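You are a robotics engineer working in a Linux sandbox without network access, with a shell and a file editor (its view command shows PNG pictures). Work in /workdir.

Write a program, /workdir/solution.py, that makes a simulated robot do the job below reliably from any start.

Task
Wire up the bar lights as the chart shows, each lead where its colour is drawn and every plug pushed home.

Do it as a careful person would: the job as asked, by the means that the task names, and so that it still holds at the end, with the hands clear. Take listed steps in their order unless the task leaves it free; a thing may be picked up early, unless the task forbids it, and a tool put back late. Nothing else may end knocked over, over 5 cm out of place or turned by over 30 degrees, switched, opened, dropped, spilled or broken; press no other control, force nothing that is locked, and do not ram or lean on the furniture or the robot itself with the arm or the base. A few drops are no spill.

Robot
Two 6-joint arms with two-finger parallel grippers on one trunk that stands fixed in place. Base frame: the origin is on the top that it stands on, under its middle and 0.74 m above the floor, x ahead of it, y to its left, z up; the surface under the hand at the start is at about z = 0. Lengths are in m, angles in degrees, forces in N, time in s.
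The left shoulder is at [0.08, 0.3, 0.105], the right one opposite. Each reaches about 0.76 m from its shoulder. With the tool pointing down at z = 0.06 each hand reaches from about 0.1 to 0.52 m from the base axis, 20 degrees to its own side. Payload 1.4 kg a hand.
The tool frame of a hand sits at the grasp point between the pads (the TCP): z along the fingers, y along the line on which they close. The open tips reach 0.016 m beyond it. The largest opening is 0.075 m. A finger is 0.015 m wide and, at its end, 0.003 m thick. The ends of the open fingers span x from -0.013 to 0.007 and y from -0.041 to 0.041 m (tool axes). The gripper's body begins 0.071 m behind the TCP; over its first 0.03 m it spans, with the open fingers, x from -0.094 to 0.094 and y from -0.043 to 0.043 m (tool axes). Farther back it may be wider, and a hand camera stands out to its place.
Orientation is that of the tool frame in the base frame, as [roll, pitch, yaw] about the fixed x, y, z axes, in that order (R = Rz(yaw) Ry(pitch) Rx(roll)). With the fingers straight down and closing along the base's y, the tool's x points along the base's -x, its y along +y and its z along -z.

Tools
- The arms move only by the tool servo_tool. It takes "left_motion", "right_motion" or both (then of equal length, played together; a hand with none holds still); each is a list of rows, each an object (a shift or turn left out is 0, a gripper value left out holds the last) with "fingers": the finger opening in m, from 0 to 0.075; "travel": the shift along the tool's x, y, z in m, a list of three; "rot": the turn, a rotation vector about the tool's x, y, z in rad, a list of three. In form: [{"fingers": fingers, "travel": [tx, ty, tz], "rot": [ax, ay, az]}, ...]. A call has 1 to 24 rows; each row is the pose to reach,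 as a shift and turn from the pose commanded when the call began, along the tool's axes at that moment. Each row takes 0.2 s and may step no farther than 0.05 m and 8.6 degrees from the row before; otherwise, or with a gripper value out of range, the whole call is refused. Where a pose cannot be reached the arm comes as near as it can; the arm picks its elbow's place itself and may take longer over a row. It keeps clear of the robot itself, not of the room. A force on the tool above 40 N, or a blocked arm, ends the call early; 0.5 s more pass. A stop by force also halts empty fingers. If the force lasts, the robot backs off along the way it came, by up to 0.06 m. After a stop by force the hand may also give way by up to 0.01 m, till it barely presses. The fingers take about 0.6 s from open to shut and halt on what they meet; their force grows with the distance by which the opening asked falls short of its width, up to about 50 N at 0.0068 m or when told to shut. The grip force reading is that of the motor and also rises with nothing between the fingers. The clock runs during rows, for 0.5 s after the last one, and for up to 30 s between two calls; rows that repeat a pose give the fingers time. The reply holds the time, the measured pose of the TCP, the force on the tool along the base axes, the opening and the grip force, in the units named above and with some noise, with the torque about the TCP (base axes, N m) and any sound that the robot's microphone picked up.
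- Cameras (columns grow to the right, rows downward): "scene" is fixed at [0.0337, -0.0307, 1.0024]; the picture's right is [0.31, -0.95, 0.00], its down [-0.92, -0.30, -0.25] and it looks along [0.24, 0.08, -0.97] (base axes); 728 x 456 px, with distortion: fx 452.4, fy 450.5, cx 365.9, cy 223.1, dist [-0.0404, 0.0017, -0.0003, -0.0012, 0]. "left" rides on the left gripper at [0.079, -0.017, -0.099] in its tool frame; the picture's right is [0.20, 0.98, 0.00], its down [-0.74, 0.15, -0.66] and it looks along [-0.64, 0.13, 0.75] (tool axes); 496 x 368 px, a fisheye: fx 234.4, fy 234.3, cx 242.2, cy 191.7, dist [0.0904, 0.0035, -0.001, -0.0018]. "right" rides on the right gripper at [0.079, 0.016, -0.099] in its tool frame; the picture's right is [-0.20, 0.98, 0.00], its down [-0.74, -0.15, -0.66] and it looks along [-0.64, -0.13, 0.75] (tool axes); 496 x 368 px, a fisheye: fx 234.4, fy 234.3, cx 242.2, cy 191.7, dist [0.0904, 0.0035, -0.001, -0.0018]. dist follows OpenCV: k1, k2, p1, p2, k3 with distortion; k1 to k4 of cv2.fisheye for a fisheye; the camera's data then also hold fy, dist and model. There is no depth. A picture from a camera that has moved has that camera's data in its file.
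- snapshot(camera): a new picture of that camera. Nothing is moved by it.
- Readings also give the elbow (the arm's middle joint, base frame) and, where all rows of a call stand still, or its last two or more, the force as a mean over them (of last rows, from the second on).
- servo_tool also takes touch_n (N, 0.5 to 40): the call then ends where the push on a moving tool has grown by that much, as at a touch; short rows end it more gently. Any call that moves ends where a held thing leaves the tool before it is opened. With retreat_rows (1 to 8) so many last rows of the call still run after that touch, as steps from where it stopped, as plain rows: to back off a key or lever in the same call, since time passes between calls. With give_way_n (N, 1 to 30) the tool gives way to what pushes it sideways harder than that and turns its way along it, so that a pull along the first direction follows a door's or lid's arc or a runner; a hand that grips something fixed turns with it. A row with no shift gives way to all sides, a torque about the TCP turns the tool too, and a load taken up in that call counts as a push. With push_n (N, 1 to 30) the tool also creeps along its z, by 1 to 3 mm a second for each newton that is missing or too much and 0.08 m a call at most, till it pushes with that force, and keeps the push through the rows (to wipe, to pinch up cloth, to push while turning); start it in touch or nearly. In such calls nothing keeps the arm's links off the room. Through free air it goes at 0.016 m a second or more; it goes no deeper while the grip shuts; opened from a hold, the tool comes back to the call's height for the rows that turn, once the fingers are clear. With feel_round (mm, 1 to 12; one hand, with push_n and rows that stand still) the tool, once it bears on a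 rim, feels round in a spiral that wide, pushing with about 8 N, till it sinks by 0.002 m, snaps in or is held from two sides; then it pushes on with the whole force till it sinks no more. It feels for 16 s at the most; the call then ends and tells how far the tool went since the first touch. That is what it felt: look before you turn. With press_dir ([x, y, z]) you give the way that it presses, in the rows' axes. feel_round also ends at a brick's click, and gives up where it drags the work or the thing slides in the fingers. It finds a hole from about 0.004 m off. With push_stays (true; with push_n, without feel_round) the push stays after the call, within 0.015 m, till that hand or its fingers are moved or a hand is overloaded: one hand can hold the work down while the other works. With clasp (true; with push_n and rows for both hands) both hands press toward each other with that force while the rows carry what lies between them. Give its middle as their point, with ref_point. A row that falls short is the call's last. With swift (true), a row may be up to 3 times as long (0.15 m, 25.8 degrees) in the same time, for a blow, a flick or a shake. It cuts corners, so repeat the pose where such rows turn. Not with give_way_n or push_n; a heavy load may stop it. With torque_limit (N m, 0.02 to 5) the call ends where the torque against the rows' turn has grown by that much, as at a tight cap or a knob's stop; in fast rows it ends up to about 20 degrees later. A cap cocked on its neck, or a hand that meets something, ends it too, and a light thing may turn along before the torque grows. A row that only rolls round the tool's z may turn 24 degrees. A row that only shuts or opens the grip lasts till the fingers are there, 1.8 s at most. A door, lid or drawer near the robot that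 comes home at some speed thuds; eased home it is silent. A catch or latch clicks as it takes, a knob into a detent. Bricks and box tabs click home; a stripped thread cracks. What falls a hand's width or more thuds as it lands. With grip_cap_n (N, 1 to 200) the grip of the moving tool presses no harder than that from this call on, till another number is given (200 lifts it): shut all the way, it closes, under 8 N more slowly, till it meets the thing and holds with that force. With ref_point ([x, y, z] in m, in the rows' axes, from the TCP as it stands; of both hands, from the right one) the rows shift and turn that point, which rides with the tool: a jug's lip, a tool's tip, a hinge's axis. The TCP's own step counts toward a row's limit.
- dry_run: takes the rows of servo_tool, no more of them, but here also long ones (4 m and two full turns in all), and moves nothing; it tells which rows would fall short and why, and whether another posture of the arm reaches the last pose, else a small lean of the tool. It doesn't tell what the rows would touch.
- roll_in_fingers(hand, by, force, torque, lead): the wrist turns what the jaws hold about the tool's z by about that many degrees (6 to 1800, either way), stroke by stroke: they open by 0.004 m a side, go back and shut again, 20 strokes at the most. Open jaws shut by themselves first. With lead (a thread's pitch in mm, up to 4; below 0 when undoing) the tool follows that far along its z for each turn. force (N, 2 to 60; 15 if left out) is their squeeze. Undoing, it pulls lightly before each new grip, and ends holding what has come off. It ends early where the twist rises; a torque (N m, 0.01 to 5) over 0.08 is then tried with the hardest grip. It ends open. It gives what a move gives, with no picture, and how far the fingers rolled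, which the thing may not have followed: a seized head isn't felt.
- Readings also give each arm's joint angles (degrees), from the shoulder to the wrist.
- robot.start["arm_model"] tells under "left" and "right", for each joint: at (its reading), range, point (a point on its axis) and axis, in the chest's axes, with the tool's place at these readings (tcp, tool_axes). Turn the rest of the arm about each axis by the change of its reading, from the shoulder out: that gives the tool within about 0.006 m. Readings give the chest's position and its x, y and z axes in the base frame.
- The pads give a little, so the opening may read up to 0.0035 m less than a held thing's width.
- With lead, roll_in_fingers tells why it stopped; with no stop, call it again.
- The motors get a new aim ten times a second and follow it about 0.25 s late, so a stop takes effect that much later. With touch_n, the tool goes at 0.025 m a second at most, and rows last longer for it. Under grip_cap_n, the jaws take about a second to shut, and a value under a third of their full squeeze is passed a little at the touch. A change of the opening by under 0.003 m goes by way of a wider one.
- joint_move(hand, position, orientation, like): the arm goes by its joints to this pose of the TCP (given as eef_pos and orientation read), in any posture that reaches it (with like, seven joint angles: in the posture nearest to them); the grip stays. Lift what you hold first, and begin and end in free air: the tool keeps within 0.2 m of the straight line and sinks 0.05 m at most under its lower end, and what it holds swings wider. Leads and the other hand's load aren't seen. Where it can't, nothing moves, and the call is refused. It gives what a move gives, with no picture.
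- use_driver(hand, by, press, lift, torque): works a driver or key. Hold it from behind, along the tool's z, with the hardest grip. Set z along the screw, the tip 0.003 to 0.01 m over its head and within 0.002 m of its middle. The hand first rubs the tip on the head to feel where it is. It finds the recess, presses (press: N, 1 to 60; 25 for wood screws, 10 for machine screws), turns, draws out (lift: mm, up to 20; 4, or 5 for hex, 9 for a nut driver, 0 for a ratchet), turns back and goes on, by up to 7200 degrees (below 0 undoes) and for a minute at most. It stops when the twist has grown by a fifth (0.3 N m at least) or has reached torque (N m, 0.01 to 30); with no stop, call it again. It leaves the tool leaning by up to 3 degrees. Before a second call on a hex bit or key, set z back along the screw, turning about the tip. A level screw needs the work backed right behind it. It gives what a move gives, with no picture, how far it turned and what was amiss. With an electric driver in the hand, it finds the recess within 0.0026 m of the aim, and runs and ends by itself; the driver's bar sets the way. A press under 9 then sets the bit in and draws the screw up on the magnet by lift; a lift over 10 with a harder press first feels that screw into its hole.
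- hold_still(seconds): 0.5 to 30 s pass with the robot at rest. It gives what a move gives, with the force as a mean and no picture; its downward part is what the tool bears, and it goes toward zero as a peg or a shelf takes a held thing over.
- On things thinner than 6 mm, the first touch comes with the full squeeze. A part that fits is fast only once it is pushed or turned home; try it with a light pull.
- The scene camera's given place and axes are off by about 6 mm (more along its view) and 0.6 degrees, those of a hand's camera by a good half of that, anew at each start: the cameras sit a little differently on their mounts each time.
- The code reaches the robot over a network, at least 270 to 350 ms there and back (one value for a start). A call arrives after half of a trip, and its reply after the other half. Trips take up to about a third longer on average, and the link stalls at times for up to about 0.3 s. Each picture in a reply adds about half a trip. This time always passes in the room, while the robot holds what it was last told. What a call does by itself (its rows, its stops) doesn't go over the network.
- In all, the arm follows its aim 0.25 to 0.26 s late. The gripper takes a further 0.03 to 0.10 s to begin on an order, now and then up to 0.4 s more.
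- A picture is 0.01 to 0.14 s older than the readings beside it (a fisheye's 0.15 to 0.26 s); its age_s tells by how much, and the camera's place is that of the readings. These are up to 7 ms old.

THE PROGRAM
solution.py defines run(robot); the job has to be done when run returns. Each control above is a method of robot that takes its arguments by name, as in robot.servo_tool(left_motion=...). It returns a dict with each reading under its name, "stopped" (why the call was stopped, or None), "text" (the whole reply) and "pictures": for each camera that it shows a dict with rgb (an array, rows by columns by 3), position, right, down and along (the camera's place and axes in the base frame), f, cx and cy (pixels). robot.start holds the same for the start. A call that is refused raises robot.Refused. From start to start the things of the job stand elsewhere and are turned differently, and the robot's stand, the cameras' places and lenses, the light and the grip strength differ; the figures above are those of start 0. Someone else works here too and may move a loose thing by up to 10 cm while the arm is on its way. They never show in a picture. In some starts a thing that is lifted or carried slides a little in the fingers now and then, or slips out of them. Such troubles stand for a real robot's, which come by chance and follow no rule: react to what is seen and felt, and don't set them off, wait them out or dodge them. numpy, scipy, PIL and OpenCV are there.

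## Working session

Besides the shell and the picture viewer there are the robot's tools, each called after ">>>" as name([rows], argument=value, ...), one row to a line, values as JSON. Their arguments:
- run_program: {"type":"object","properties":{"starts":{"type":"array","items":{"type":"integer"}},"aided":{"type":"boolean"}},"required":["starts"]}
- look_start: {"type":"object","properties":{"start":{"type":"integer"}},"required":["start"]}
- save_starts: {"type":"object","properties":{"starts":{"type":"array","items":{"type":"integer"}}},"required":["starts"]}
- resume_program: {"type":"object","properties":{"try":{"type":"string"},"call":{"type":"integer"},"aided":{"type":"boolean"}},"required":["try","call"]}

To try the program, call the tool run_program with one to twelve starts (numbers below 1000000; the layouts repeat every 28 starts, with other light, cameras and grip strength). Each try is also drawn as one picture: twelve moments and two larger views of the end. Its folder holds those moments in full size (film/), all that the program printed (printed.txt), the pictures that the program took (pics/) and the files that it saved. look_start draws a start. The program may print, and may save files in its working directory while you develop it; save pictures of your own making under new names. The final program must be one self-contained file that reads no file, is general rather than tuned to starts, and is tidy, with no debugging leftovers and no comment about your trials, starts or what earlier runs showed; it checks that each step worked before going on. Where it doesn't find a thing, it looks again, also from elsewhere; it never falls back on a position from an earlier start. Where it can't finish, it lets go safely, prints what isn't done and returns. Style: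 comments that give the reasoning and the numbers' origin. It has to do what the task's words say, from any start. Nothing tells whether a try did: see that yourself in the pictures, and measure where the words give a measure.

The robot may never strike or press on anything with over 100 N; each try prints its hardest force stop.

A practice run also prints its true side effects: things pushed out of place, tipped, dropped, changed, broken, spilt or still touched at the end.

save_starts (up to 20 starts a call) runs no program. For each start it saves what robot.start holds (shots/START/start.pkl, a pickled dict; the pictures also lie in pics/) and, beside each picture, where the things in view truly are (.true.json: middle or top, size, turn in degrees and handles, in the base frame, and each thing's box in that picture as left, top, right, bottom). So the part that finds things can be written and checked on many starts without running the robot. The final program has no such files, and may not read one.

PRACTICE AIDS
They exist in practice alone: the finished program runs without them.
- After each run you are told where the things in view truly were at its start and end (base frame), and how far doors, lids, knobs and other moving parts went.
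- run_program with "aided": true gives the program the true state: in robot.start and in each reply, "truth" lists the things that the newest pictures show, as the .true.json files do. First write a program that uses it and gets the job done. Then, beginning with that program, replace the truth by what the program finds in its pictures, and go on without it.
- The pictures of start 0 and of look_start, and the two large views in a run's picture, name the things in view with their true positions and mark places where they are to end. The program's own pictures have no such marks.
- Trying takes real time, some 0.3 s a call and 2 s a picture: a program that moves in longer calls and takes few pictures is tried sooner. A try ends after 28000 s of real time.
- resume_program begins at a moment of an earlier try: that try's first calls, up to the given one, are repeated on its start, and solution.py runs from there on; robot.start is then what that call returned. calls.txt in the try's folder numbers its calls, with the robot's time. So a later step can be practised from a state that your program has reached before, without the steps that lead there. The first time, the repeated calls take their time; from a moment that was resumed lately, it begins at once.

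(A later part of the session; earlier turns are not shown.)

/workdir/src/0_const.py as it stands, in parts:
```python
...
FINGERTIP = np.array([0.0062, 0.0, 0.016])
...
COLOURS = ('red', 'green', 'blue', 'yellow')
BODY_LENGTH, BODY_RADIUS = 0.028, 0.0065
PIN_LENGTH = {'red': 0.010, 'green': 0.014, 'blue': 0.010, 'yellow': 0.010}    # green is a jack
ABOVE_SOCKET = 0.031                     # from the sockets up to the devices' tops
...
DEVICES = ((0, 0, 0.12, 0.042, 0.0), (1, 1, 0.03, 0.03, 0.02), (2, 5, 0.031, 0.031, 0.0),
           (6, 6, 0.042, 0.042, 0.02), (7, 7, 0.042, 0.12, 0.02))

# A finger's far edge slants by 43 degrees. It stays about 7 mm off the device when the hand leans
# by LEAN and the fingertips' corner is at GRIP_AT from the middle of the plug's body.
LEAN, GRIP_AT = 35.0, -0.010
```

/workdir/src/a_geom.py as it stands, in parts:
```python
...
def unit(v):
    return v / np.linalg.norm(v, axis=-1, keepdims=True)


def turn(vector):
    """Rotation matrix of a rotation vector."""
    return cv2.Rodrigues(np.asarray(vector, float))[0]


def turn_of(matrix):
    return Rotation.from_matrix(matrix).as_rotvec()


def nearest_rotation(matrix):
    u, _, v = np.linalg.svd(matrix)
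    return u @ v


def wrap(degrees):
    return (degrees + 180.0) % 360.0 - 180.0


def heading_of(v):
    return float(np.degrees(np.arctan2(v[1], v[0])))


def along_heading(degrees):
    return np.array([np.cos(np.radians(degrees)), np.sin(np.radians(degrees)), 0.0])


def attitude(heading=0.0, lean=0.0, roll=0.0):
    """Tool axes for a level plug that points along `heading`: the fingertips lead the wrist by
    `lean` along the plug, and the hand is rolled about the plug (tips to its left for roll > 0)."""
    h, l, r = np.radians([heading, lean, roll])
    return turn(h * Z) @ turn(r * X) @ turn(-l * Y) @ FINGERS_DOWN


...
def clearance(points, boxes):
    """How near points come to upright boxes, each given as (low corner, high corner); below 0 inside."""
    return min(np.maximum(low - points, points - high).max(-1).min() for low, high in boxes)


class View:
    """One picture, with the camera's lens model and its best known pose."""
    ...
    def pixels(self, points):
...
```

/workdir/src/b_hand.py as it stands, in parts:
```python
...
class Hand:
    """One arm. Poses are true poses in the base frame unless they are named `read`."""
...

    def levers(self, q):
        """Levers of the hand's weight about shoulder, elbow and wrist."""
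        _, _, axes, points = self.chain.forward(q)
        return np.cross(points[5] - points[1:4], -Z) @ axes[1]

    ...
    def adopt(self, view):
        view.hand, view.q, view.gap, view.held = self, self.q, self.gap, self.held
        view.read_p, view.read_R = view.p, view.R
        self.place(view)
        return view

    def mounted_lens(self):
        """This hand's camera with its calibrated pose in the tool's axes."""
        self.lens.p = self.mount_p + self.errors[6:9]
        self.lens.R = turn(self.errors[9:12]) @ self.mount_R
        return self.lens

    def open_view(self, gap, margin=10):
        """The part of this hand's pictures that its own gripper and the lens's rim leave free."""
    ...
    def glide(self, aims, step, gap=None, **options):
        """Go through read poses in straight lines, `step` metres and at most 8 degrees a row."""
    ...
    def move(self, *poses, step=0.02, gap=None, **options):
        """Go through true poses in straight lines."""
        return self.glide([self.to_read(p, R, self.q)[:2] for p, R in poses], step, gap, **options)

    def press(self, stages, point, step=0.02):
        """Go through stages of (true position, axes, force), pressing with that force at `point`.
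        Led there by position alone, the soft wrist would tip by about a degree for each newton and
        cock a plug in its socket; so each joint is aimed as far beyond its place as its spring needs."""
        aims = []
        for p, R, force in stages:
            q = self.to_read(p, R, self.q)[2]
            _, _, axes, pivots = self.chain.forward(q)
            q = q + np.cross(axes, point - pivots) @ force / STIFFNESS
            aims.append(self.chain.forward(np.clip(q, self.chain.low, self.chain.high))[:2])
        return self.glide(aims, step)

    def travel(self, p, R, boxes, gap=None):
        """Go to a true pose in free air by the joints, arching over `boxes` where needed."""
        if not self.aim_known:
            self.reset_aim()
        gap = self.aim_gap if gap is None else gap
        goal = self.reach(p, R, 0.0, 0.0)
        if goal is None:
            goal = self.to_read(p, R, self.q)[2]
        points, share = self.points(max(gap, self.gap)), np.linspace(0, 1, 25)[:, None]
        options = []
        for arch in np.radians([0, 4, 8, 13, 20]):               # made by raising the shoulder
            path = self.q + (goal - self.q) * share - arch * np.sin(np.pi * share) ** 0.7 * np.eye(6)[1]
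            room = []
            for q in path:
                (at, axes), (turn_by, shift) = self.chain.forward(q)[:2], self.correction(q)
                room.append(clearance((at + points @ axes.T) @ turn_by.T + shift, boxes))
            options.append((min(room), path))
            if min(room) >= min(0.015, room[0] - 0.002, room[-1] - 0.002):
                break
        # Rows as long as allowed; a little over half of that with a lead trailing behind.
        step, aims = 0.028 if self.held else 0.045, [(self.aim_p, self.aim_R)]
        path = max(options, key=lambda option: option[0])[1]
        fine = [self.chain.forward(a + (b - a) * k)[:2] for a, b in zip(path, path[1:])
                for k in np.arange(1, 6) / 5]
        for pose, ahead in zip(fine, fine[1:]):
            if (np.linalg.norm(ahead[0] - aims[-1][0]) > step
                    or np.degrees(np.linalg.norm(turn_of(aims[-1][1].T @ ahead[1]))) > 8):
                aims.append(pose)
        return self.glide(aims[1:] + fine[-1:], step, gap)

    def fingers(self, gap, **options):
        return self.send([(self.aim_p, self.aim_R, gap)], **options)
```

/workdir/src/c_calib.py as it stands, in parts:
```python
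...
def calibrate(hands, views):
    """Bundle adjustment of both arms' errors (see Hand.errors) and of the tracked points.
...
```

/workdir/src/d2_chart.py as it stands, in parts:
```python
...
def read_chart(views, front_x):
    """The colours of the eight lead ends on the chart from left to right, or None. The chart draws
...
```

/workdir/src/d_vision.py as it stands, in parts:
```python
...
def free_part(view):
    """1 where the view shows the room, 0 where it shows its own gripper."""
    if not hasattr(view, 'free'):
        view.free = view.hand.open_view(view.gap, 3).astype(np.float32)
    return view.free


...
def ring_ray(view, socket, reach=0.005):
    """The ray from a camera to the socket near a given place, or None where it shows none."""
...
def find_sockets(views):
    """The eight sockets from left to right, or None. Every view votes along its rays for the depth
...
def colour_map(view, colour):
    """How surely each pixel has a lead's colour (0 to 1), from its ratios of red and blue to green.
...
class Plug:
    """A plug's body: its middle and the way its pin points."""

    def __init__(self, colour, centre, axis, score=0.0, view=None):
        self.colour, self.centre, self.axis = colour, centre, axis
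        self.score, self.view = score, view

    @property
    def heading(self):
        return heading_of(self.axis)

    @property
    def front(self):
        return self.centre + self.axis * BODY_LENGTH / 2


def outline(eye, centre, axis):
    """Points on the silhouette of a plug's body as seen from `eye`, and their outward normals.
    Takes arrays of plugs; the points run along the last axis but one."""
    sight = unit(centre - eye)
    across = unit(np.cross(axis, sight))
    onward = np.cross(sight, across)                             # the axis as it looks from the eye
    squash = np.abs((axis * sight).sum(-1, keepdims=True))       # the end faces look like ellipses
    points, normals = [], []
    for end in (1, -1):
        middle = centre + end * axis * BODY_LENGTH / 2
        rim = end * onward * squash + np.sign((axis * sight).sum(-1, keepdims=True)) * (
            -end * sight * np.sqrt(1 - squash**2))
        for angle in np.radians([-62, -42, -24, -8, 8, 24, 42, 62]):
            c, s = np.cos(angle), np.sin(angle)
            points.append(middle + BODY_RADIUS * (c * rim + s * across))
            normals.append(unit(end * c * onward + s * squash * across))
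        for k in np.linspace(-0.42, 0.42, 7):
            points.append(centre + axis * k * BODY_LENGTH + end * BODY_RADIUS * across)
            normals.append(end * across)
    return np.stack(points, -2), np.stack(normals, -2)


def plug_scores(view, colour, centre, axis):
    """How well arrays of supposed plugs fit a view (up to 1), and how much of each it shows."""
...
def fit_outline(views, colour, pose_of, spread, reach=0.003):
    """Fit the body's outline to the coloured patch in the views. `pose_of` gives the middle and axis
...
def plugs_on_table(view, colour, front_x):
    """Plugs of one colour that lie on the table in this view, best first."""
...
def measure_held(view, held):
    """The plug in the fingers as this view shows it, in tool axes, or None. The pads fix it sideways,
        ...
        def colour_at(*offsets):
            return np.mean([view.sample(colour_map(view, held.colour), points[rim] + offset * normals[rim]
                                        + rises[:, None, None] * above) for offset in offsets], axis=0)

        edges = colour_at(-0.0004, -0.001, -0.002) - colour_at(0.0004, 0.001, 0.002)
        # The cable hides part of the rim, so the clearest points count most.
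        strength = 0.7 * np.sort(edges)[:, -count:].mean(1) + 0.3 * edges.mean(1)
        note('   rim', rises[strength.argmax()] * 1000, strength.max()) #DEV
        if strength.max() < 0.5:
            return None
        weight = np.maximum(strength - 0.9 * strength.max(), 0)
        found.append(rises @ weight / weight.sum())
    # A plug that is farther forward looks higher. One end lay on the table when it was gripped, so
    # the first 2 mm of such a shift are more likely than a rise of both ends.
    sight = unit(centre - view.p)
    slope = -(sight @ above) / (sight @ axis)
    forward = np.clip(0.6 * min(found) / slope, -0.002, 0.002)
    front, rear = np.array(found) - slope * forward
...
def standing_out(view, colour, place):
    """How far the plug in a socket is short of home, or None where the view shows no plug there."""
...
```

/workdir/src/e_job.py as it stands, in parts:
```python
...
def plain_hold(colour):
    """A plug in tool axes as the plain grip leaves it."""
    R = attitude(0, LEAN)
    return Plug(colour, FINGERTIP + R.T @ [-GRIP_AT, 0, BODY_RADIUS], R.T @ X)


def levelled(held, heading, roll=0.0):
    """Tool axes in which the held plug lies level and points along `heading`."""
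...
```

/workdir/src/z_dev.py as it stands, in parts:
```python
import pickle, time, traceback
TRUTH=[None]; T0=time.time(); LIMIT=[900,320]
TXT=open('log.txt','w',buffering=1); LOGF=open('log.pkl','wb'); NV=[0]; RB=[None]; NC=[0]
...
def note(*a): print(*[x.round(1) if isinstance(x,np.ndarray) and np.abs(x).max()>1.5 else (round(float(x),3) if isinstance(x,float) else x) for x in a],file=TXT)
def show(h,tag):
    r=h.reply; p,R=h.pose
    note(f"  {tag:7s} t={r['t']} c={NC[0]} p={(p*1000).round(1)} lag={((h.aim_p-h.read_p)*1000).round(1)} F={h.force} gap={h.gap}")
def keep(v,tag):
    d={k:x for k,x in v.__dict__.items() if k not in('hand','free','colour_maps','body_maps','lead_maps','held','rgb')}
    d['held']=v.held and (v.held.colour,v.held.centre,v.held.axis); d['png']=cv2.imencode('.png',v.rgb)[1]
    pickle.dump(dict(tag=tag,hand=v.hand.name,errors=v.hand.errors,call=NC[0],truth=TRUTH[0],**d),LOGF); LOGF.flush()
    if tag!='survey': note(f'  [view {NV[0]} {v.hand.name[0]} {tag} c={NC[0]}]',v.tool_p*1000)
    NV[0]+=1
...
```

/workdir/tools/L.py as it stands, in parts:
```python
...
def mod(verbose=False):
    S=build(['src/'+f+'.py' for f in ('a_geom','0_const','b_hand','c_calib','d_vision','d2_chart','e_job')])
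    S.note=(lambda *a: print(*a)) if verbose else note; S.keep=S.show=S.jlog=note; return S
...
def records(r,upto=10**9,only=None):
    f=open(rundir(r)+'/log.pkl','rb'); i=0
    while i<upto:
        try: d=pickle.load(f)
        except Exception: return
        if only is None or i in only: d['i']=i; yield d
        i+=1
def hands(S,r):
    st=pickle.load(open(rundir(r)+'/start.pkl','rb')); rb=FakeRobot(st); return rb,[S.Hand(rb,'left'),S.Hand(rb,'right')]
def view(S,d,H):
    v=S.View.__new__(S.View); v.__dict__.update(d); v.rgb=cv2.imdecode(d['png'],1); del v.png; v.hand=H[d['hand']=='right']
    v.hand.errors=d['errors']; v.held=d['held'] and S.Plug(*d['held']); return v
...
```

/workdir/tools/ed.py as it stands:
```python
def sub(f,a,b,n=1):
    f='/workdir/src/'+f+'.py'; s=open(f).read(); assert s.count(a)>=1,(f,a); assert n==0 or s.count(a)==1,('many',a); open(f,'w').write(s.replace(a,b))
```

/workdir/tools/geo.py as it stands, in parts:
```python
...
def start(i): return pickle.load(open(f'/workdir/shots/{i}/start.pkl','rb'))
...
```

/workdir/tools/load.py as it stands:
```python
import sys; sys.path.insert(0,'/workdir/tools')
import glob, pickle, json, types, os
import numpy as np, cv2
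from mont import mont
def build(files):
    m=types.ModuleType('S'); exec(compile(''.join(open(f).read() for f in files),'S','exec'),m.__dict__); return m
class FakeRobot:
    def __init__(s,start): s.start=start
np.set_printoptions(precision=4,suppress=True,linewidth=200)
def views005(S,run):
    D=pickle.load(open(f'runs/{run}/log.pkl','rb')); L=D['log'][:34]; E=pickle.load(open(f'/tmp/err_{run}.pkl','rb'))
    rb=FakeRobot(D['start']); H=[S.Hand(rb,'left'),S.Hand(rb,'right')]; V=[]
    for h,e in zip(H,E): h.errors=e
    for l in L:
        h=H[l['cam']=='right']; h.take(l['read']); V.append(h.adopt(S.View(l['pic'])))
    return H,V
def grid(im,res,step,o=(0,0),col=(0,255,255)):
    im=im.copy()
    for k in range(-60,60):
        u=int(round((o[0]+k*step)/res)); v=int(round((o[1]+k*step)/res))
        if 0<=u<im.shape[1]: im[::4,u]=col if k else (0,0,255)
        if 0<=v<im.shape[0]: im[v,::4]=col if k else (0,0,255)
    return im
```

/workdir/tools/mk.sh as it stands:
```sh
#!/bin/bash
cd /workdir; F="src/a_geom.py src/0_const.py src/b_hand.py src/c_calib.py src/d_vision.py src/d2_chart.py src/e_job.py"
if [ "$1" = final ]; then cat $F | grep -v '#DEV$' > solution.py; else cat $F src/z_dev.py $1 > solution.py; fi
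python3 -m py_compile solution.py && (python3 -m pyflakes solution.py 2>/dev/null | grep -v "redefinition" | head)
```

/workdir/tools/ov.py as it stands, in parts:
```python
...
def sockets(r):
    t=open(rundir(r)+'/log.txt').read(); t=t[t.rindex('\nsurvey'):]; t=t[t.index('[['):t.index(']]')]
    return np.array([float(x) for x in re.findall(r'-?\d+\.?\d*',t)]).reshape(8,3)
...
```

View /workdir/v/a.png

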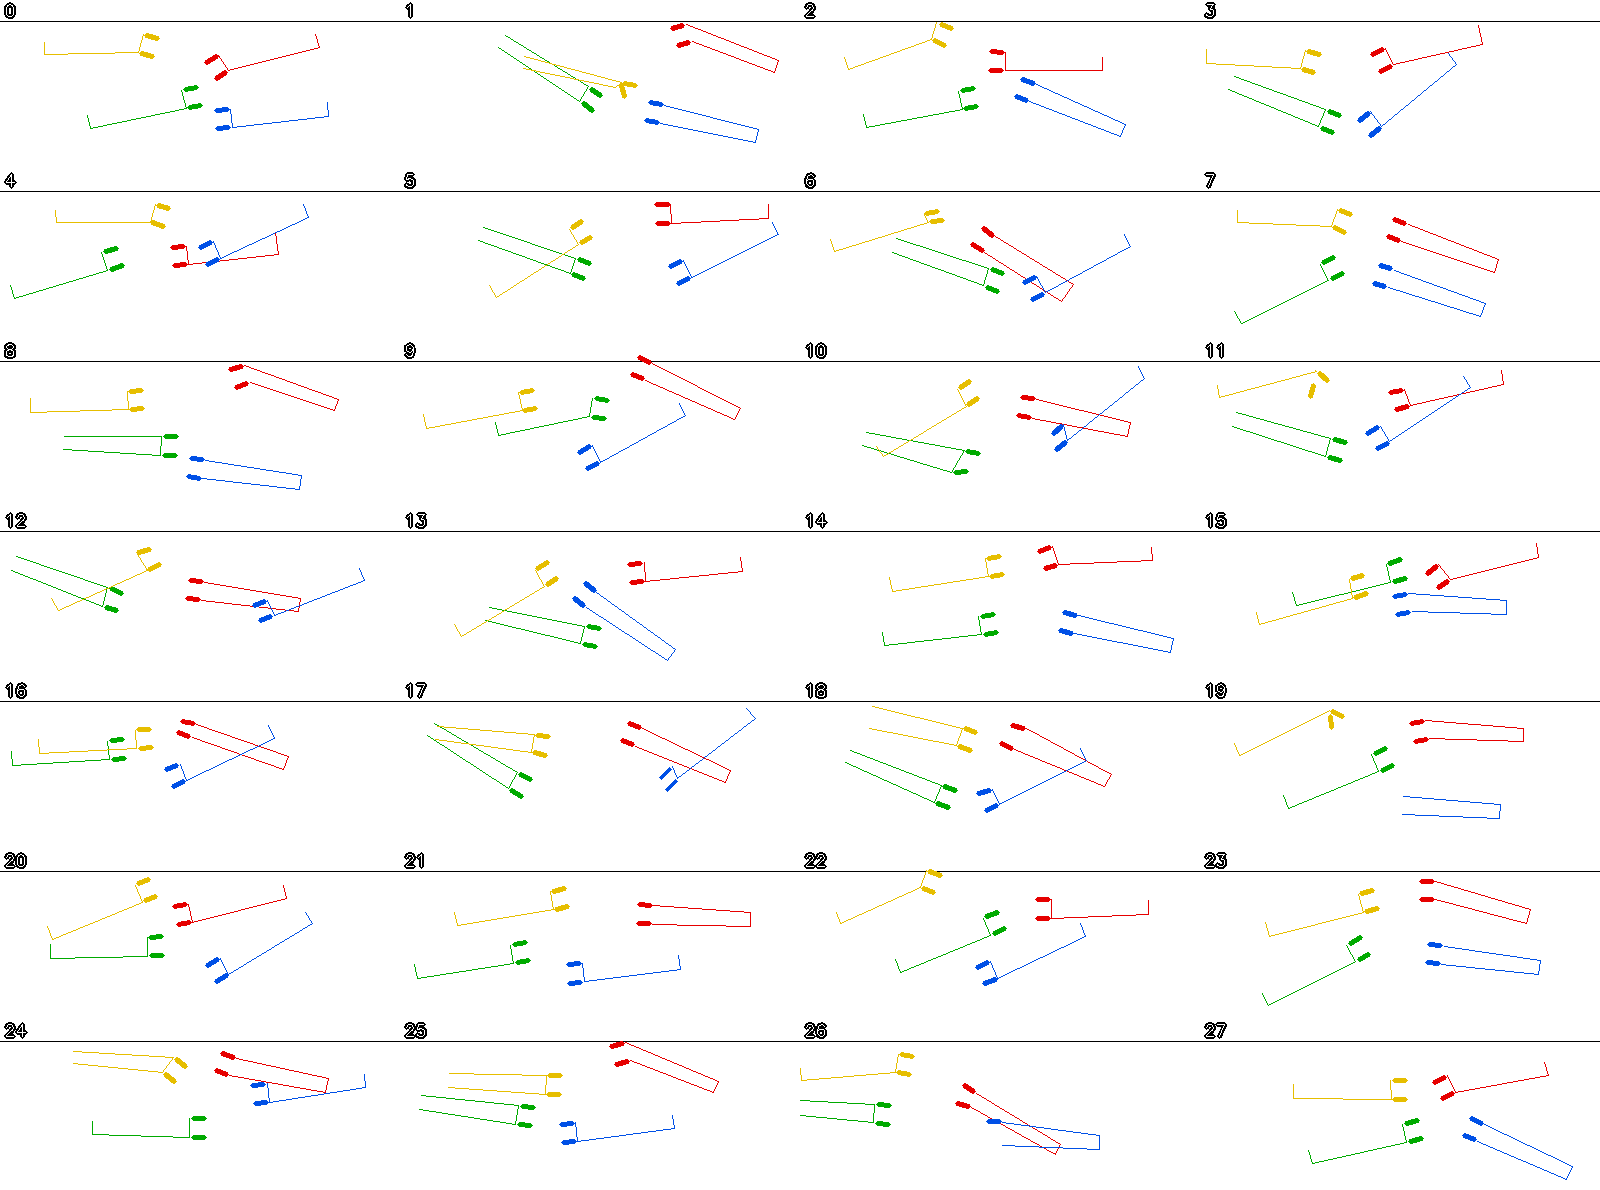

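```bash
cd /workdir; cat > /tmp/t1.py <<'E'
import sys; sys.path.insert(0,'/workdir/tools')
from L import *
S=mod(); rb,H=hands(S,'013_start0'); X,Y,Z=np.eye(3)
for d in records('013_start0',50,{22,48}):
    v=view(S,d,H); h=v.hand; free=h.open_view(0.0115,3); dist=S.ndimage.distance_transform_edt(free)
    held=S.plain_hold('red'); lens=h.mounted_lens()
    for roll in (0,20):
      for up in (0.028,0.036):
        out=[]
        for aside in (-0.05,-0.04,-0.034,-0.028,-0.02,0.0,0.02,0.028,0.034,0.04,0.05):
            R=S.levelled(held,0,-roll*h.side); sock=np.array([.45,0,.04]); p=sock-0.032*X+up*Z+aside*h.side*Y-R@held.front
            pts=np.array([sock+a*Y+b*Z for a in (-.0135,0,.0135) for b in (-.0135,0,.0135)])
            px=lens.pixels((pts-p)@R).round().astype(int); out.append(f'{aside:+.3f}:{dist[px[:,1],px[:,0]].min():4.1f}')
        print(h.name,roll,up,*out)
E
python3 /tmp/t1.py; python3 - <<'E'
import pickle,sys
sys.path.insert(0,'/workdir/tools')
import numpy as np
st=pickle.load(open('/workdir/runs/013_start0/start.pkl','rb')); m=st['arm_model']['left']; print(np.round(m['range'],0).tolist()); print(np.round(m['point'],3).tolist())
E
```

```text
left 0 0.028 -0.050: 0.0 -0.040: 0.0 -0.034: 0.0 -0.028: 0.0 -0.020: 0.0 +0.000: 0.0 +0.020: 0.0 +0.028: 0.0 +0.034: 4.1 +0.040:10.6 +0.050:21.4
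left 0 0.036 -0.050: 5.0 -0.040: 0.0 -0.034: 0.0 -0.028: 0.0 -0.020: 0.0 +0.000: 0.0 +0.020: 0.0 +0.028: 2.0 +0.034: 7.8 +0.040:14.1 +0.050:24.7
left 20 0.028 -0.050: 0.0 -0.040: 0.0 -0.034: 0.0 -0.028: 0.0 -0.020: 0.0 +0.000: 0.0 +0.020: 0.0 +0.028: 0.0 +0.034: 1.0 +0.040: 7.1 +0.050:19.4
left 20 0.036 -0.050: 2.0 -0.040: 0.0 -0.034: 0.0 -0.028: 0.0 -0.020: 0.0 +0.000: 0.0 +0.020: 0.0 +0.028: 0.0 +0.034: 2.2 +0.040: 8.9 +0.050:19.8
right 0 0.028 -0.050: 0.0 -0.040: 0.0 -0.034: 0.0 -0.028: 0.0 -0.020: 0.0 +0.000: 0.0 +0.020: 0.0 +0.028: 0.0 +0.034: 4.2 +0.040:10.8 +0.050:21.9
right 0 0.036 -0.050: 2.8 -0.040: 0.0 -0.034: 0.0 -0.028: 0.0 -0.020: 0.0 +0.000: 0.0 +0.020: 0.0 +0.028: 2.0 +0.034: 8.5 +0.040:14.8 +0.050:26.2
right 20 0.028 -0.050: 0.0 -0.040: 0.0 -0.034: 0.0 -0.028: 0.0 -0.020: 0.0 +0.000: 0.0 +0.020: 0.0 +0.028: 0.0 +0.034: 1.0 +0.040: 7.8 +0.050:19.4
right 20 0.036 -0.050: 0.0 -0.040: 0.0 -0.034: 0.0 -0.028: 0.0 -0.020: 0.0 +0.000: 0.0 +0.020: 0.0 +0.028: 0.0 +0.034: 1.4 +0.040: 8.6 +0.050:20.2
[[-148.0, 173.0], [-88.0, 118.0], [0.0, 0.0], [2.0, 175.0], [-88.0, 88.0], [2.0, 178.0], [-118.0, 118.0]]
[[0.06, 0.3, -0.041], [0.08, 0.3, 0.0], [0.08, 0.3, 0.0], [0.196, 0.299, 0.237], [0.448, 0.297, 0.255], [0.484, 0.297, 0.18], [0.444, 0.297, 0.146]]
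```

```bash
cd /workdir; cp -r src old/src_014; cat > src/e_job.py <<'E'

# ------------------------------------------------------------------ grips

class Grip:
    """One way to take a plug from the table. `at` is where the pads' middle comes on the plug's
    axis, and `skew` how far the hand's heading is off the plug's (180: back to front)."""

    def __init__(self, plug, at, lean, roll, skew, gap):
        self.style = at, lean, roll, skew, gap
        self.gap, self.heading = gap, plug.heading + skew
        self.by_cable = at == CABLE_AT
        self.R = attitude(self.heading, lean, roll)
        self.ahead = along_heading(self.heading)
        self.up = np.cross(self.ahead, self.R[:, 1])
        self.corner = plug.centre + at * plug.axis - PAD_AHEAD * self.ahead

    def pose(self, height, gap=None):
        """The tool's pose with the lower fingertip at `height` over the table."""
        spread = (self.gap if gap is None else gap) / 2 + 0.003
        lowest = self.corner[2] - spread * abs(self.R[2, 1])
        return self.corner + self.up * (height - lowest) / self.up[2] - self.R @ FINGERTIP, self.R

    def swept(self):
        """Places where a cable would get under the fingers, or between them and the plug."""
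        outer = self.gap / 2 + 0.005
        across = np.linspace(-outer, outer, 17)
        across = across[self.by_cable | (np.abs(across) > BODY_RADIUS)]
        return (self.corner + np.linspace(-0.004, 0.013, 8)[:, None, None] * self.ahead
                + across[:, None] * np.cross(Z, self.ahead))


def grip_styles():
    """All ways to grip, the best first, with their costs. Only the plain ones leave the plug so that
    it can go straight into a socket; after the others it has to be laid down again, which costs 1."""
    styles = []
    for at, lean, roll, skew, gap in itertools.product(
            (GRIP_AT, GRIP_AT - 0.003, 0.002, 0.008, CABLE_AT), (LEAN, 20, 6), (0, 12, -12, 24, -24, 36, -36),
            (0, 18, -18, 180, 162, 198), (0.03, 0.021)):
        plain = CABLE_AT < at <= GRIP_AT and lean == LEAN and abs(roll) <= 12 and abs(skew) < 90
        cost = ((not plain) + (roll / 40) ** 2 + 0.4 * (skew % 180 != 0) + 0.4 * (skew > 90)
                + 0.15 * (gap < 0.03) + 0.15 * (at != GRIP_AT) + 0.6 * (at == CABLE_AT)
                + 0.002 * abs(lean - 20) * (not plain))
        styles.append((cost, plain, (at, lean, roll, skew, gap)))
    return sorted(styles, key=lambda style: style[0])


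def plain_hold(colour):
    """A plug in tool axes as the plain grip leaves it."""
    R = attitude(0, LEAN)
    return Plug(colour, FINGERTIP + R.T @ [PAD_AHEAD - GRIP_AT, 0, BODY_RADIUS], R.T @ X)


def levelled(held, heading, roll=0.0):
    """Tool axes in which the held plug lies level and points along `heading`."""
    axis = held.axis
    if axis[0] > 0:                                              # gripped back to front
        axis, heading = -axis, heading + 180
    lean = np.degrees(np.arctan2(axis[2], -axis[0]))
    R = attitude(heading, lean, roll)
    return turn(np.cross(R @ axis, along_heading(heading))) @ R


# ------------------------------------------------------------------ the job

# Where each hand looks from, as (x, y, z, heading, lean, roll) for the left one; the right one
# mirrors it. They span the arm's working postures, so that every joint's offset shows.
SURVEY = ((0.36, 0.30, 0.16, 0, 30, 0), (0.42, 0.08, 0.20, -10, 75, 0), (0.33, 0.05, 0.16, 0, 35, 0),
          (0.40, 0.00, 0.13, 0, 30, -15), (0.38, -0.07, 0.10, 0, 30, -20), (0.30, 0.05, 0.14, -60, 15, 0),
          (0.22, 0.08, 0.13, 0, 0, 0), (0.33, 0.17, 0.13, 0, 0, 0), (0.38, 0.30, 0.10, 0, 30, 0))
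# These look down on all of the table that the arm reaches, along and across.
SEARCH = ((0.39, 0.05, 0.12, 0, 12, -10), (0.26, 0.05, 0.13, 0, 0, 0), (0.24, 0.25, 0.13, 0, 0, 0),
          (0.40, 0.27, 0.12, 0, 5, 0), (0.33, 0.42, 0.13, 20, 5, 0), (0.34, 0.16, 0.12, -90, 10, 0),
          (0.20, 0.08, 0.12, -100, 5, 0), (0.37, 0.00, 0.12, -80, 15, 0))
PARKED = (0.26, 0.40, 0.14, 20, 10, 0)
HOVER = 0.06                             # lifts a carried plug over those that are in their sockets
OVERHEAD = 0.115                         # keeps the fingers over the lamps' bulbs
WIDE = 0.075
TRIES = 12                               # grips and searches for each socket


class Setback(Exception):
    """A step didn't work out; its plug is then looked for and tried again."""


class Socket:
    def __init__(self, number, place, colour):
        self.number, self.place, self.colour = number, place, colour
        self.filled, self.tries = False, 0

    def __str__(self):
        return f'socket {self.number + 1} from the left ({self.colour})'


class Job:
    def __init__(self, robot):
        self.robot = robot
        self.hands = [Hand(robot, 'left'), Hand(robot, 'right')]
        self.working = None              # the hand that isn't parked
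        self.sockets, self.devices, self.front_x = [], [], np.inf
        self.views = []                  # the latest pictures, the newest first
        self.moves = 0                   # how often leads have been handled
        self.loose = []                  # plugs believed to lie on the table
        self.last_seen = {}              # for each colour, where one of its plugs last lay
        self.missed = set()              # colours searched for in vain since the last plug went in
        self.failed = []                 # grips that didn't work, as (where, style)
        self.styles = grip_styles()

    # ---------------------------------------------------------- getting about

    def solids(self):
        """The devices, the chart behind them, and the plugs in place with the start of their cables."""
        return self.devices + [(s.place - [0.06, 0.007, 0.012], s.place + [0, 0.007, 0.007])
                               for s in self.sockets if s.filled]

    def travel(self, hand, p, R, gap=None):
        """Take a hand somewhere, well above whatever lies on the table, with the other one parked."""
        if self.working not in (None, hand):
            self.park(self.working)
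        self.working = hand
        layer = (np.array([-2, -2, -1.0]), np.array([2, 2, 0.04]))
        for _ in range(2):
            arrived = hand.travel(p, R, self.solids() + [layer], gap)
            self.check_hold(hand)
            if arrived:
                return
        raise Setback('the arm was stopped on its way')

    def go_to(self, hand, x, y, z, heading, lean, roll):
        self.travel(hand, np.array([x, y * hand.side, z]),
                    attitude(heading * hand.side, lean, roll * hand.side), WIDE)

    def park(self, hand):
        self.go_to(hand, *PARKED)
        self.working = None

    @staticmethod
    def check_hold(hand):
        if hand.held and not hand.holding:
            raise Setback('the plug slipped out of the fingers')

    def let_go(self, hand):
        """Open the fingers and rise, having first lowered anything that they hold onto the table."""
        p, R = hand.pose
        if hand.holding:
            p = p - np.clip(p[0] - self.front_x + 0.09, 0, 0.06) * X
            lowest = (p + hand.points(hand.gap) @ R.T)[:, 2].min()
            hand.move((p, R), (p - max(lowest - 0.002, 0) * Z, R), step=0.012)
        self.moves += hand.held is not None
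        hand.held = None
        hand.fingers(max(hand.gap, 0.024))
        p, R = hand.pose
        rise = 0.07 - (p + R @ FINGERTIP)[2]
        if rise > 0.005:
            hand.move((p + rise * unit(Z - R[:, 1] * R[2, 1]), R))

    # ---------------------------------------------------------- looking

    def survey(self):
        """Calibrate both arms, and find the sockets, their colours on the chart, and the plugs."""
        views = [hand.adopt(View(self.robot.start['pictures'][hand.name])) for hand in self.hands]
        for shift in ([0, 0, 0], [-0.03, 0.04, 0.01], [0.01, 0.08, 0.02]):
            for hand in self.hands:
                for pose in SURVEY:
                    self.go_to(hand, *np.add(pose[:3], shift), *pose[3:])
                    views.append(hand.look())
                    keep(views[-1], 'survey') #DEV
            explained = calibrate(self.hands, views)
            places = find_sockets(views) if explained > 0.6 else None
            ahead = [view for view in views if view.tool_R[0, 2] > 0.85]
            colours = read_chart(ahead, places[:, 0].mean()) if places is not None else None
            note('survey', explained, places if places is None else (places * 1000).round().tolist(), colours) #DEV
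            if colours:
                break
            views = views[-2 * len(SURVEY):]
        else:
            raise Setback("the sockets and the chart couldn't be made out")
        self.sockets = [Socket(*each) for each in zip(range(8), places, colours)]
        self.front_x = np.median(places[:, 0])
        for first, last, left, right, crown in DEVICES:
            x, _, z = places[first:last + 1].mean(0)
            low = np.array([x, places[last, 1] - right, -0.1])
            high = np.array([x + 0.12, places[first, 1] + left, z + ABOVE_SOCKET])
            self.devices += [(low, high)] + [(low + 0.012 * X, high + crown * Z)] * (crown > 0)
        self.devices.append((np.array([self.front_x + 0.11, -1, -0.1]), np.array([2, 1, 0.3])))
        for view in views:
            if view.tool_R[2, 2] < -0.8:
                self.notice(view)

    def look(self, hand):
        view = hand.look()
        keep(view, 'look') #DEV
        self.notice(view)
        return view

    def trust(self, plug):
        """Near sightings count for more than far ones, and less once leads have been handled since."""
        return plug.score - distance(plug.centre, plug.view.p) - 0.1 * min(self.moves - plug.view.moves, 2)

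    def notice(self, view):
        """Bring what is known of the loose plugs up to date with a view."""
        view.moves, view.plugs = self.moves, []
        self.views = [view] + self.views[:15]
        for colour in {s.colour for s in self.sockets if not s.filled}:
            # A plug in a socket or in the fingers looks like one on the table behind it.
            decoys = [s.place - BODY_LENGTH / 2 * X for s in self.sockets if s.filled and s.colour == colour]
            if view.held and view.held.colour == colour:
                decoys.append(view.tool_p + view.tool_R @ view.held.centre)
            seen = [plug for plug in plugs_on_table(view, colour, self.front_x)
                    if clearance(plug.centre, self.devices) > 0.003
                    and all(np.linalg.norm(np.cross(unit(plug.centre - view.p), decoy - view.p)) > 0.016
                            for decoy in decoys)]
            view.plugs += seen
            for old in [plug for plug in self.loose if plug.colour == colour]:
                again = nearest(seen, old.centre, 0.025)
                score, shown = plug_scores(view, colour, old.centre[None], old.axis[None])
                if again and self.trust(old) > self.trust(again) and score[0] > 0.3:
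                    seen.remove(again)
                elif again or (distance(old.centre, view.p) < 0.3 and shown[0] > 0.95 and score[0] < 0.2):
                    self.forget(old)
            self.loose += seen
        note('   loose', *[f'{p.colour[0]}({p.centre[0]*1000:.0f},{p.centre[1]*1000:.0f},{p.heading:.0f}|{self.trust(p):.2f})' for p in self.loose]) #DEV

    def forget(self, plug):
        self.last_seen[plug.colour] = plug.centre
        self.loose = [other for other in self.loose
                      if other.colour != plug.colour or distance(other.centre, plug.centre) > 0.01]

    def empty_sockets(self, colour):
        return [s for s in self.sockets if s.colour == colour and not s.filled]

    def loose_plugs(self, colour):
        """The likeliest plugs of a colour, no more than it has empty sockets."""
        plugs = sorted((p for p in self.loose if p.colour == colour), key=self.trust, reverse=True)
        return plugs[:len(self.empty_sockets(colour))]

    def search(self, socket):
        """Look over the table until a plug for this socket shows: first about where one last lay, and
        each time from slightly different places."""
        socket.tries += 1
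        near = self.last_seen.get(socket.colour, socket.place)
        shift = 0.025 * along_heading(137 * socket.tries)
        note('== search', socket.colour, near) #DEV
        for hand in sorted(self.hands, key=lambda hand: -hand.side * near[1]):
            for pose in sorted(SEARCH, key=lambda pose: distance(np.array(pose[:3]) * [1, hand.side, 0], near)):
                self.go_to(hand, *(pose[:3] + shift), *pose[3:])
                self.look(hand)
                if self.loose_plugs(socket.colour):
                    return
        self.missed.add(socket.colour)

    def look_again(self, hand, plug, reach):
        """The plug as a new picture shows it within `reach` of where it was, or None."""
        return nearest([p for p in self.look(hand).plugs if p.colour == plug.colour], plug.centre, reach)

    def look_down_on(self, hand, plug, heading):
        """Look at a plug from right above, where cables in the air hide the least of the table."""
        bearing = heading_of(plug.centre - hand.chain.points[0])
        for lean, way in itertools.product((5, 18, 35), (heading, bearing)):
            p = plug.centre * [1, 1, 0] + (0.02 + 0.001 * lean) * along_heading(way) + OVERHEAD * Z
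            p[0] = min(p[0], self.front_x - 0.01)
            if hand.reach(p, attitude(way, lean)) is not None:
                self.travel(hand, p, attitude(way, lean), WIDE)
                break
        seen = self.look_again(hand, plug, 0.15)
        if seen is None or distance(seen.centre, plug.centre) > 0.025:
            self.forget(plug)
        if seen is None:
            raise Setback("the plug isn't where it was")
        return seen

    # ---------------------------------------------------------- picking up and laying down

    def way_in(self, hand, socket, held):
        """The tool's axes in which this hand can push that plug into a socket, or None. Rolling the
        hand about the plug brings sockets on the far side within reach, with the elbow well bent."""
        for roll in (0, 10, 20, 30):
            R = levelled(held, 0, -roll * hand.side)
            p = socket.place - R @ held.front
            if (held.axis[0] < 0 and distance(held.centre, FINGERTIP) < 0.025
                    and hand.reach(p, R, 5.0, 52.0) is not None
                    and clearance(p + hand.points(0.014, False) @ R.T, self.devices) > 0.001):
                return R
        return None

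    def serving(self, socket):
        """The hands that can bring a plug to this socket."""
        return [hand for hand in self.hands if self.way_in(hand, socket, plain_hold(socket.colour)) is not None]

    def cables_round(self, plug):
        return Clutter(self.views, plug.centre - 0.07, plug.centre + 0.07, 0.0015, plug)

    def choose_grip(self, plug, socket, before=None):
        """The hand and grip that take a plug most safely, if possible so as to serve its socket.
        The grip chosen `before` is kept unless another is clearly better."""
        serving, solids, cables = self.serving(socket) if socket else [], self.solids(), self.cables_round(plug)
        best = np.inf, None, None
        for cost, plain, style in self.styles:
            if cost >= best[0]:
                break
            grip = Grip(plug, *style)
            cost += sum(0.4 + 0.6 * (style == tried) for where, tried in self.failed
                        if distance(where, plug.centre) < 0.015 and tried[0] == style[0])
            cost += 3 * min(1.0, 6 * cables.at(grip.swept(), plug.colour if grip.by_cable else None).mean())
            cost += 0.2 * (before is not None and style[3] != before.style[3])
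            stages = [(grip.pose(height), gap) for height, gap in
                      ((0, grip.gap), (0.02, grip.gap), (0.04, grip.gap), (HOVER, grip.gap + 0.016))]
            for hand in self.hands:
                total = (cost + (plain and hand not in serving) + 0.5 * max(-plug.centre[1] * hand.side, 0)
                         + (0.3 if before else 0.1) * (hand is not self.working))
                if total >= best[0] or abs(hand.swing(plug.centre, grip.heading)) > 135:
                    continue
                room = min(clearance(p + hand.points(gap) @ R.T, solids) for (p, R), gap in stages)
                total += 150 * max(0.007 - room, 0)
                if room > 0.001 and total < best[0] and all(hand.reach(*stages[k][0]) is not None for k in (0, -1)):
                    best = total, hand, grip
        if best[1] is None:
            self.forget(plug)
            raise Setback('no hand can get at the plug')
        note('  grip', best[1].name, np.round(best[2].style, 3).tolist(), round(best[0], 2)) #DEV
        return best[1:]

    def hover_over(self, plug, socket):
        """Bring a hand over a plug, judging the plug and the grip afresh as it comes nearer."""
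        hand, grip = self.choose_grip(plug, socket)
        for _ in range(3):
            before, plug = plug, self.look_down_on(hand, plug, grip.heading)
            hand, grip = self.choose_grip(plug, socket, grip)
            if distance(plug.centre, before.centre) < 0.04:
                break
        for last in (False, True):
            p, R = grip.pose(HOVER)
            self.travel(hand, p, R, grip.gap + 0.016)
            plug = self.look_again(hand, plug, 0.02) or plug     # a cable in the air may hide it from here
            if last:
                break
            there = hand
            hand, grip = self.choose_grip(plug, socket, grip)
            if hand is there and distance(grip.pose(HOVER)[0], p) < 0.02 and angle_between(grip.R, R) < 14:
                break
        return hand, plug, grip.style

    def pick_up(self, plug, socket):
        """Take a loose plug. Returns the hand that holds it, and the plug as it lay."""
        hand, plug, style = self.hover_over(plug, socket)
        grip, cables = Grip(plug, *style), self.cables_round(plug)
        hand.move(grip.pose(0.045), grip.pose(0.016), gap=grip.gap)
        show(hand, 'low') #DEV
        lag = grip.pose(0.016)[0] - hand.pose[0]
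        low = hand.look()
        keep(low, 'low') #DEV

        # This last, slanting view tells best where the plug lies across the fingers.
        def pose_of(d):
            return plug.centre + [d[0], d[1], 0], along_heading(plug.heading + d[2])

        params, share = fit_outline([low], plug.colour, pose_of, [0.003, 0.003, 3])
        lying = Plug(plug.colour, *pose_of(params)) if share > 0.3 else plug
        score, shown = plug_scores(low, plug.colour, lying.centre[None], lying.axis[None])
        note('   low fit', params[:2] * 1000, params[2], share, score[0], shown[0], lying.centre * 1000) #DEV
        if score[0] < 0.2 and shown[0] > 0.7:
            self.failed.append((plug.centre, style))
            raise Setback('the plug has moved')
        self.forget(plug)
        self.moves += 1
        self.failed.append((plug.centre, style))                 # struck out again once it holds
        self.close_on(hand, Grip(lying, *style), lag)
        self.failed.pop()

        # The fingertips on the table tell its height as this arm has it, and so how far along the
        # last line of sight the plug lies.
        p, R = hand.pose
        table = np.clip((p + R @ FINGERTIP)[2] - 0.0095 * abs(R[2, 1]), -0.001, 0.003)
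        sight = lying.centre - low.p
        centre = lying.centre + sight * table / min(sight[2], -0.5 * np.linalg.norm(sight))
        hand.held = Plug(plug.colour, R.T @ (centre - p) * [1, 0, 1], unit(R.T @ lying.axis * [1, 0, 1]))
        hand.held_gap = hand.gap
        note('   hold', (hand.held.centre - plain_hold('red').centre) @ attitude(0, LEAN).T * 1000, np.degrees(np.arctan2(hand.held.axis[2], -hand.held.axis[0])), 'table', table * 1000) #DEV
        self.lift(hand, Grip(lying, *style), lying, cables)
        return hand, lying

    def close_on(self, hand, grip, lag):
        """Set the fingertips lightly on the table, so that the pads reach below the plug's middle,
        and shut them. `lag` is how far the hand trails its aim."""
        p, R = grip.pose(0.0)
        hand.press([(p + lag, R, 0 * Z), (p + lag, R, -2 * Z)], grip.corner, 0.007)
        show(hand, 'down') #DEV
        note('   tip', (hand.pose[0] + hand.pose[1] @ FINGERTIP) * 1000, 'off', (hand.pose[0] - p) * 1000) #DEV
        if (hand.pose[0] - p)[2] > 0.007:
            raise Setback('the fingers landed on something')
        # The pads give, so a body of 13 mm reads as 11 to 12, and a cable of 4 mm as 1 to 4.
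        width, least, most = (0.004, 0.0008, 0.009) if grip.by_cable else (0.013, 0.009, 0.0135)
        if grip.style[2]:                                        # rolled, the lower finger rises as it shuts
            hand.press([(grip.pose(0.0, width)[0] + lag, R, -2 * Z)], grip.corner, gap=width + 0.003)
        hand.fingers(0.0)
        show(hand, 'shut') #DEV
        if not least < hand.gap < most:
            raise Setback("the fingers didn't close on the plug alone")

    def lift(self, hand, grip, plug, cables):
        """Raise a gripped plug, having first drawn it out from under any cable that its pin would hook."""
        p, R = hand.pose
        ahead = np.arange(grip.style[0], BODY_LENGTH / 2 + PIN_LENGTH[plug.colour], 0.001)[:, None] * plug.axis
        crossed = [cables.at(plug.centre + ahead + side * np.cross(Z, plug.axis)).max() > 0.5
                   for side in (-0.011, 0.011)]
        path = []
        if all(crossed):
            for back in (0.01, 0.02, 0.03, 0.04):
                there = p - back * plug.axis + 0.003 * Z
                if (clearance(there + hand.points(hand.gap) @ R.T, self.solids()) < 0.003
                        or hand.reach(there + HOVER * grip.up, R) is None):
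                    break
                path = [(there, R)]
        note('   crossed', crossed, len(path)) #DEV
        hand.move(*path, ((path[0][0] if path else p) + HOVER * grip.up, R), step=0.015)
        show(hand, 'lifted') #DEV
        self.check_hold(hand)

    def choose_spot(self, hand, lay, socket, before=None):
        """A bare place near where the held plug `lay`, from which a hand that serves the socket can
        take it with the plain grip. Returns the plug as it will lie there, and the tool's pose."""
        held, takers, solids = hand.held, self.serving(socket), self.solids()
        x, y, heading = (a.ravel() for a in np.meshgrid(
            self.front_x - np.arange(0.12, 0.25, 0.02), np.arange(-0.32, 0.33, 0.02), np.arange(-135.0, 136, 15)))
        centres = np.c_[x, y, np.full(len(x), BODY_RADIUS)]
        # Once it is let go, the springy cable turns the plug nearly halfway back to how it lay.
        rest = heading + 0.4 * wrap(lay.heading - heading)
        axes = np.array([along_heading(h) for h in (heading + rest) / 2])
        along, across = (a.reshape(-1, 1) for a in np.meshgrid(np.arange(-0.032, 0.033, 0.004),
                                                               np.arange(-0.024, 0.025, 0.006)))
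        area = centres[:, None] + along * axes[:, None] + across * np.cross(Z, axes)[:, None]
        cables = Clutter(self.views, centres.min(0) - 0.05, centres.max(0) + 0.05, 0.003)
        # A hand turns by up to 118 degrees from its arm's bearing, and grips well within 0.5 m.
        awkward = [0.01 * np.maximum(np.abs(taker.swing(centres, rest)) - 85, 0)
                   + 5 * np.maximum(distance(centres, taker.chain.points[0]) - 0.46, 0) for taker in takers]
        costs = (distance(centres, lay.centre) + 0.5 * distance(centres, socket.place) + np.min(awkward, axis=0)
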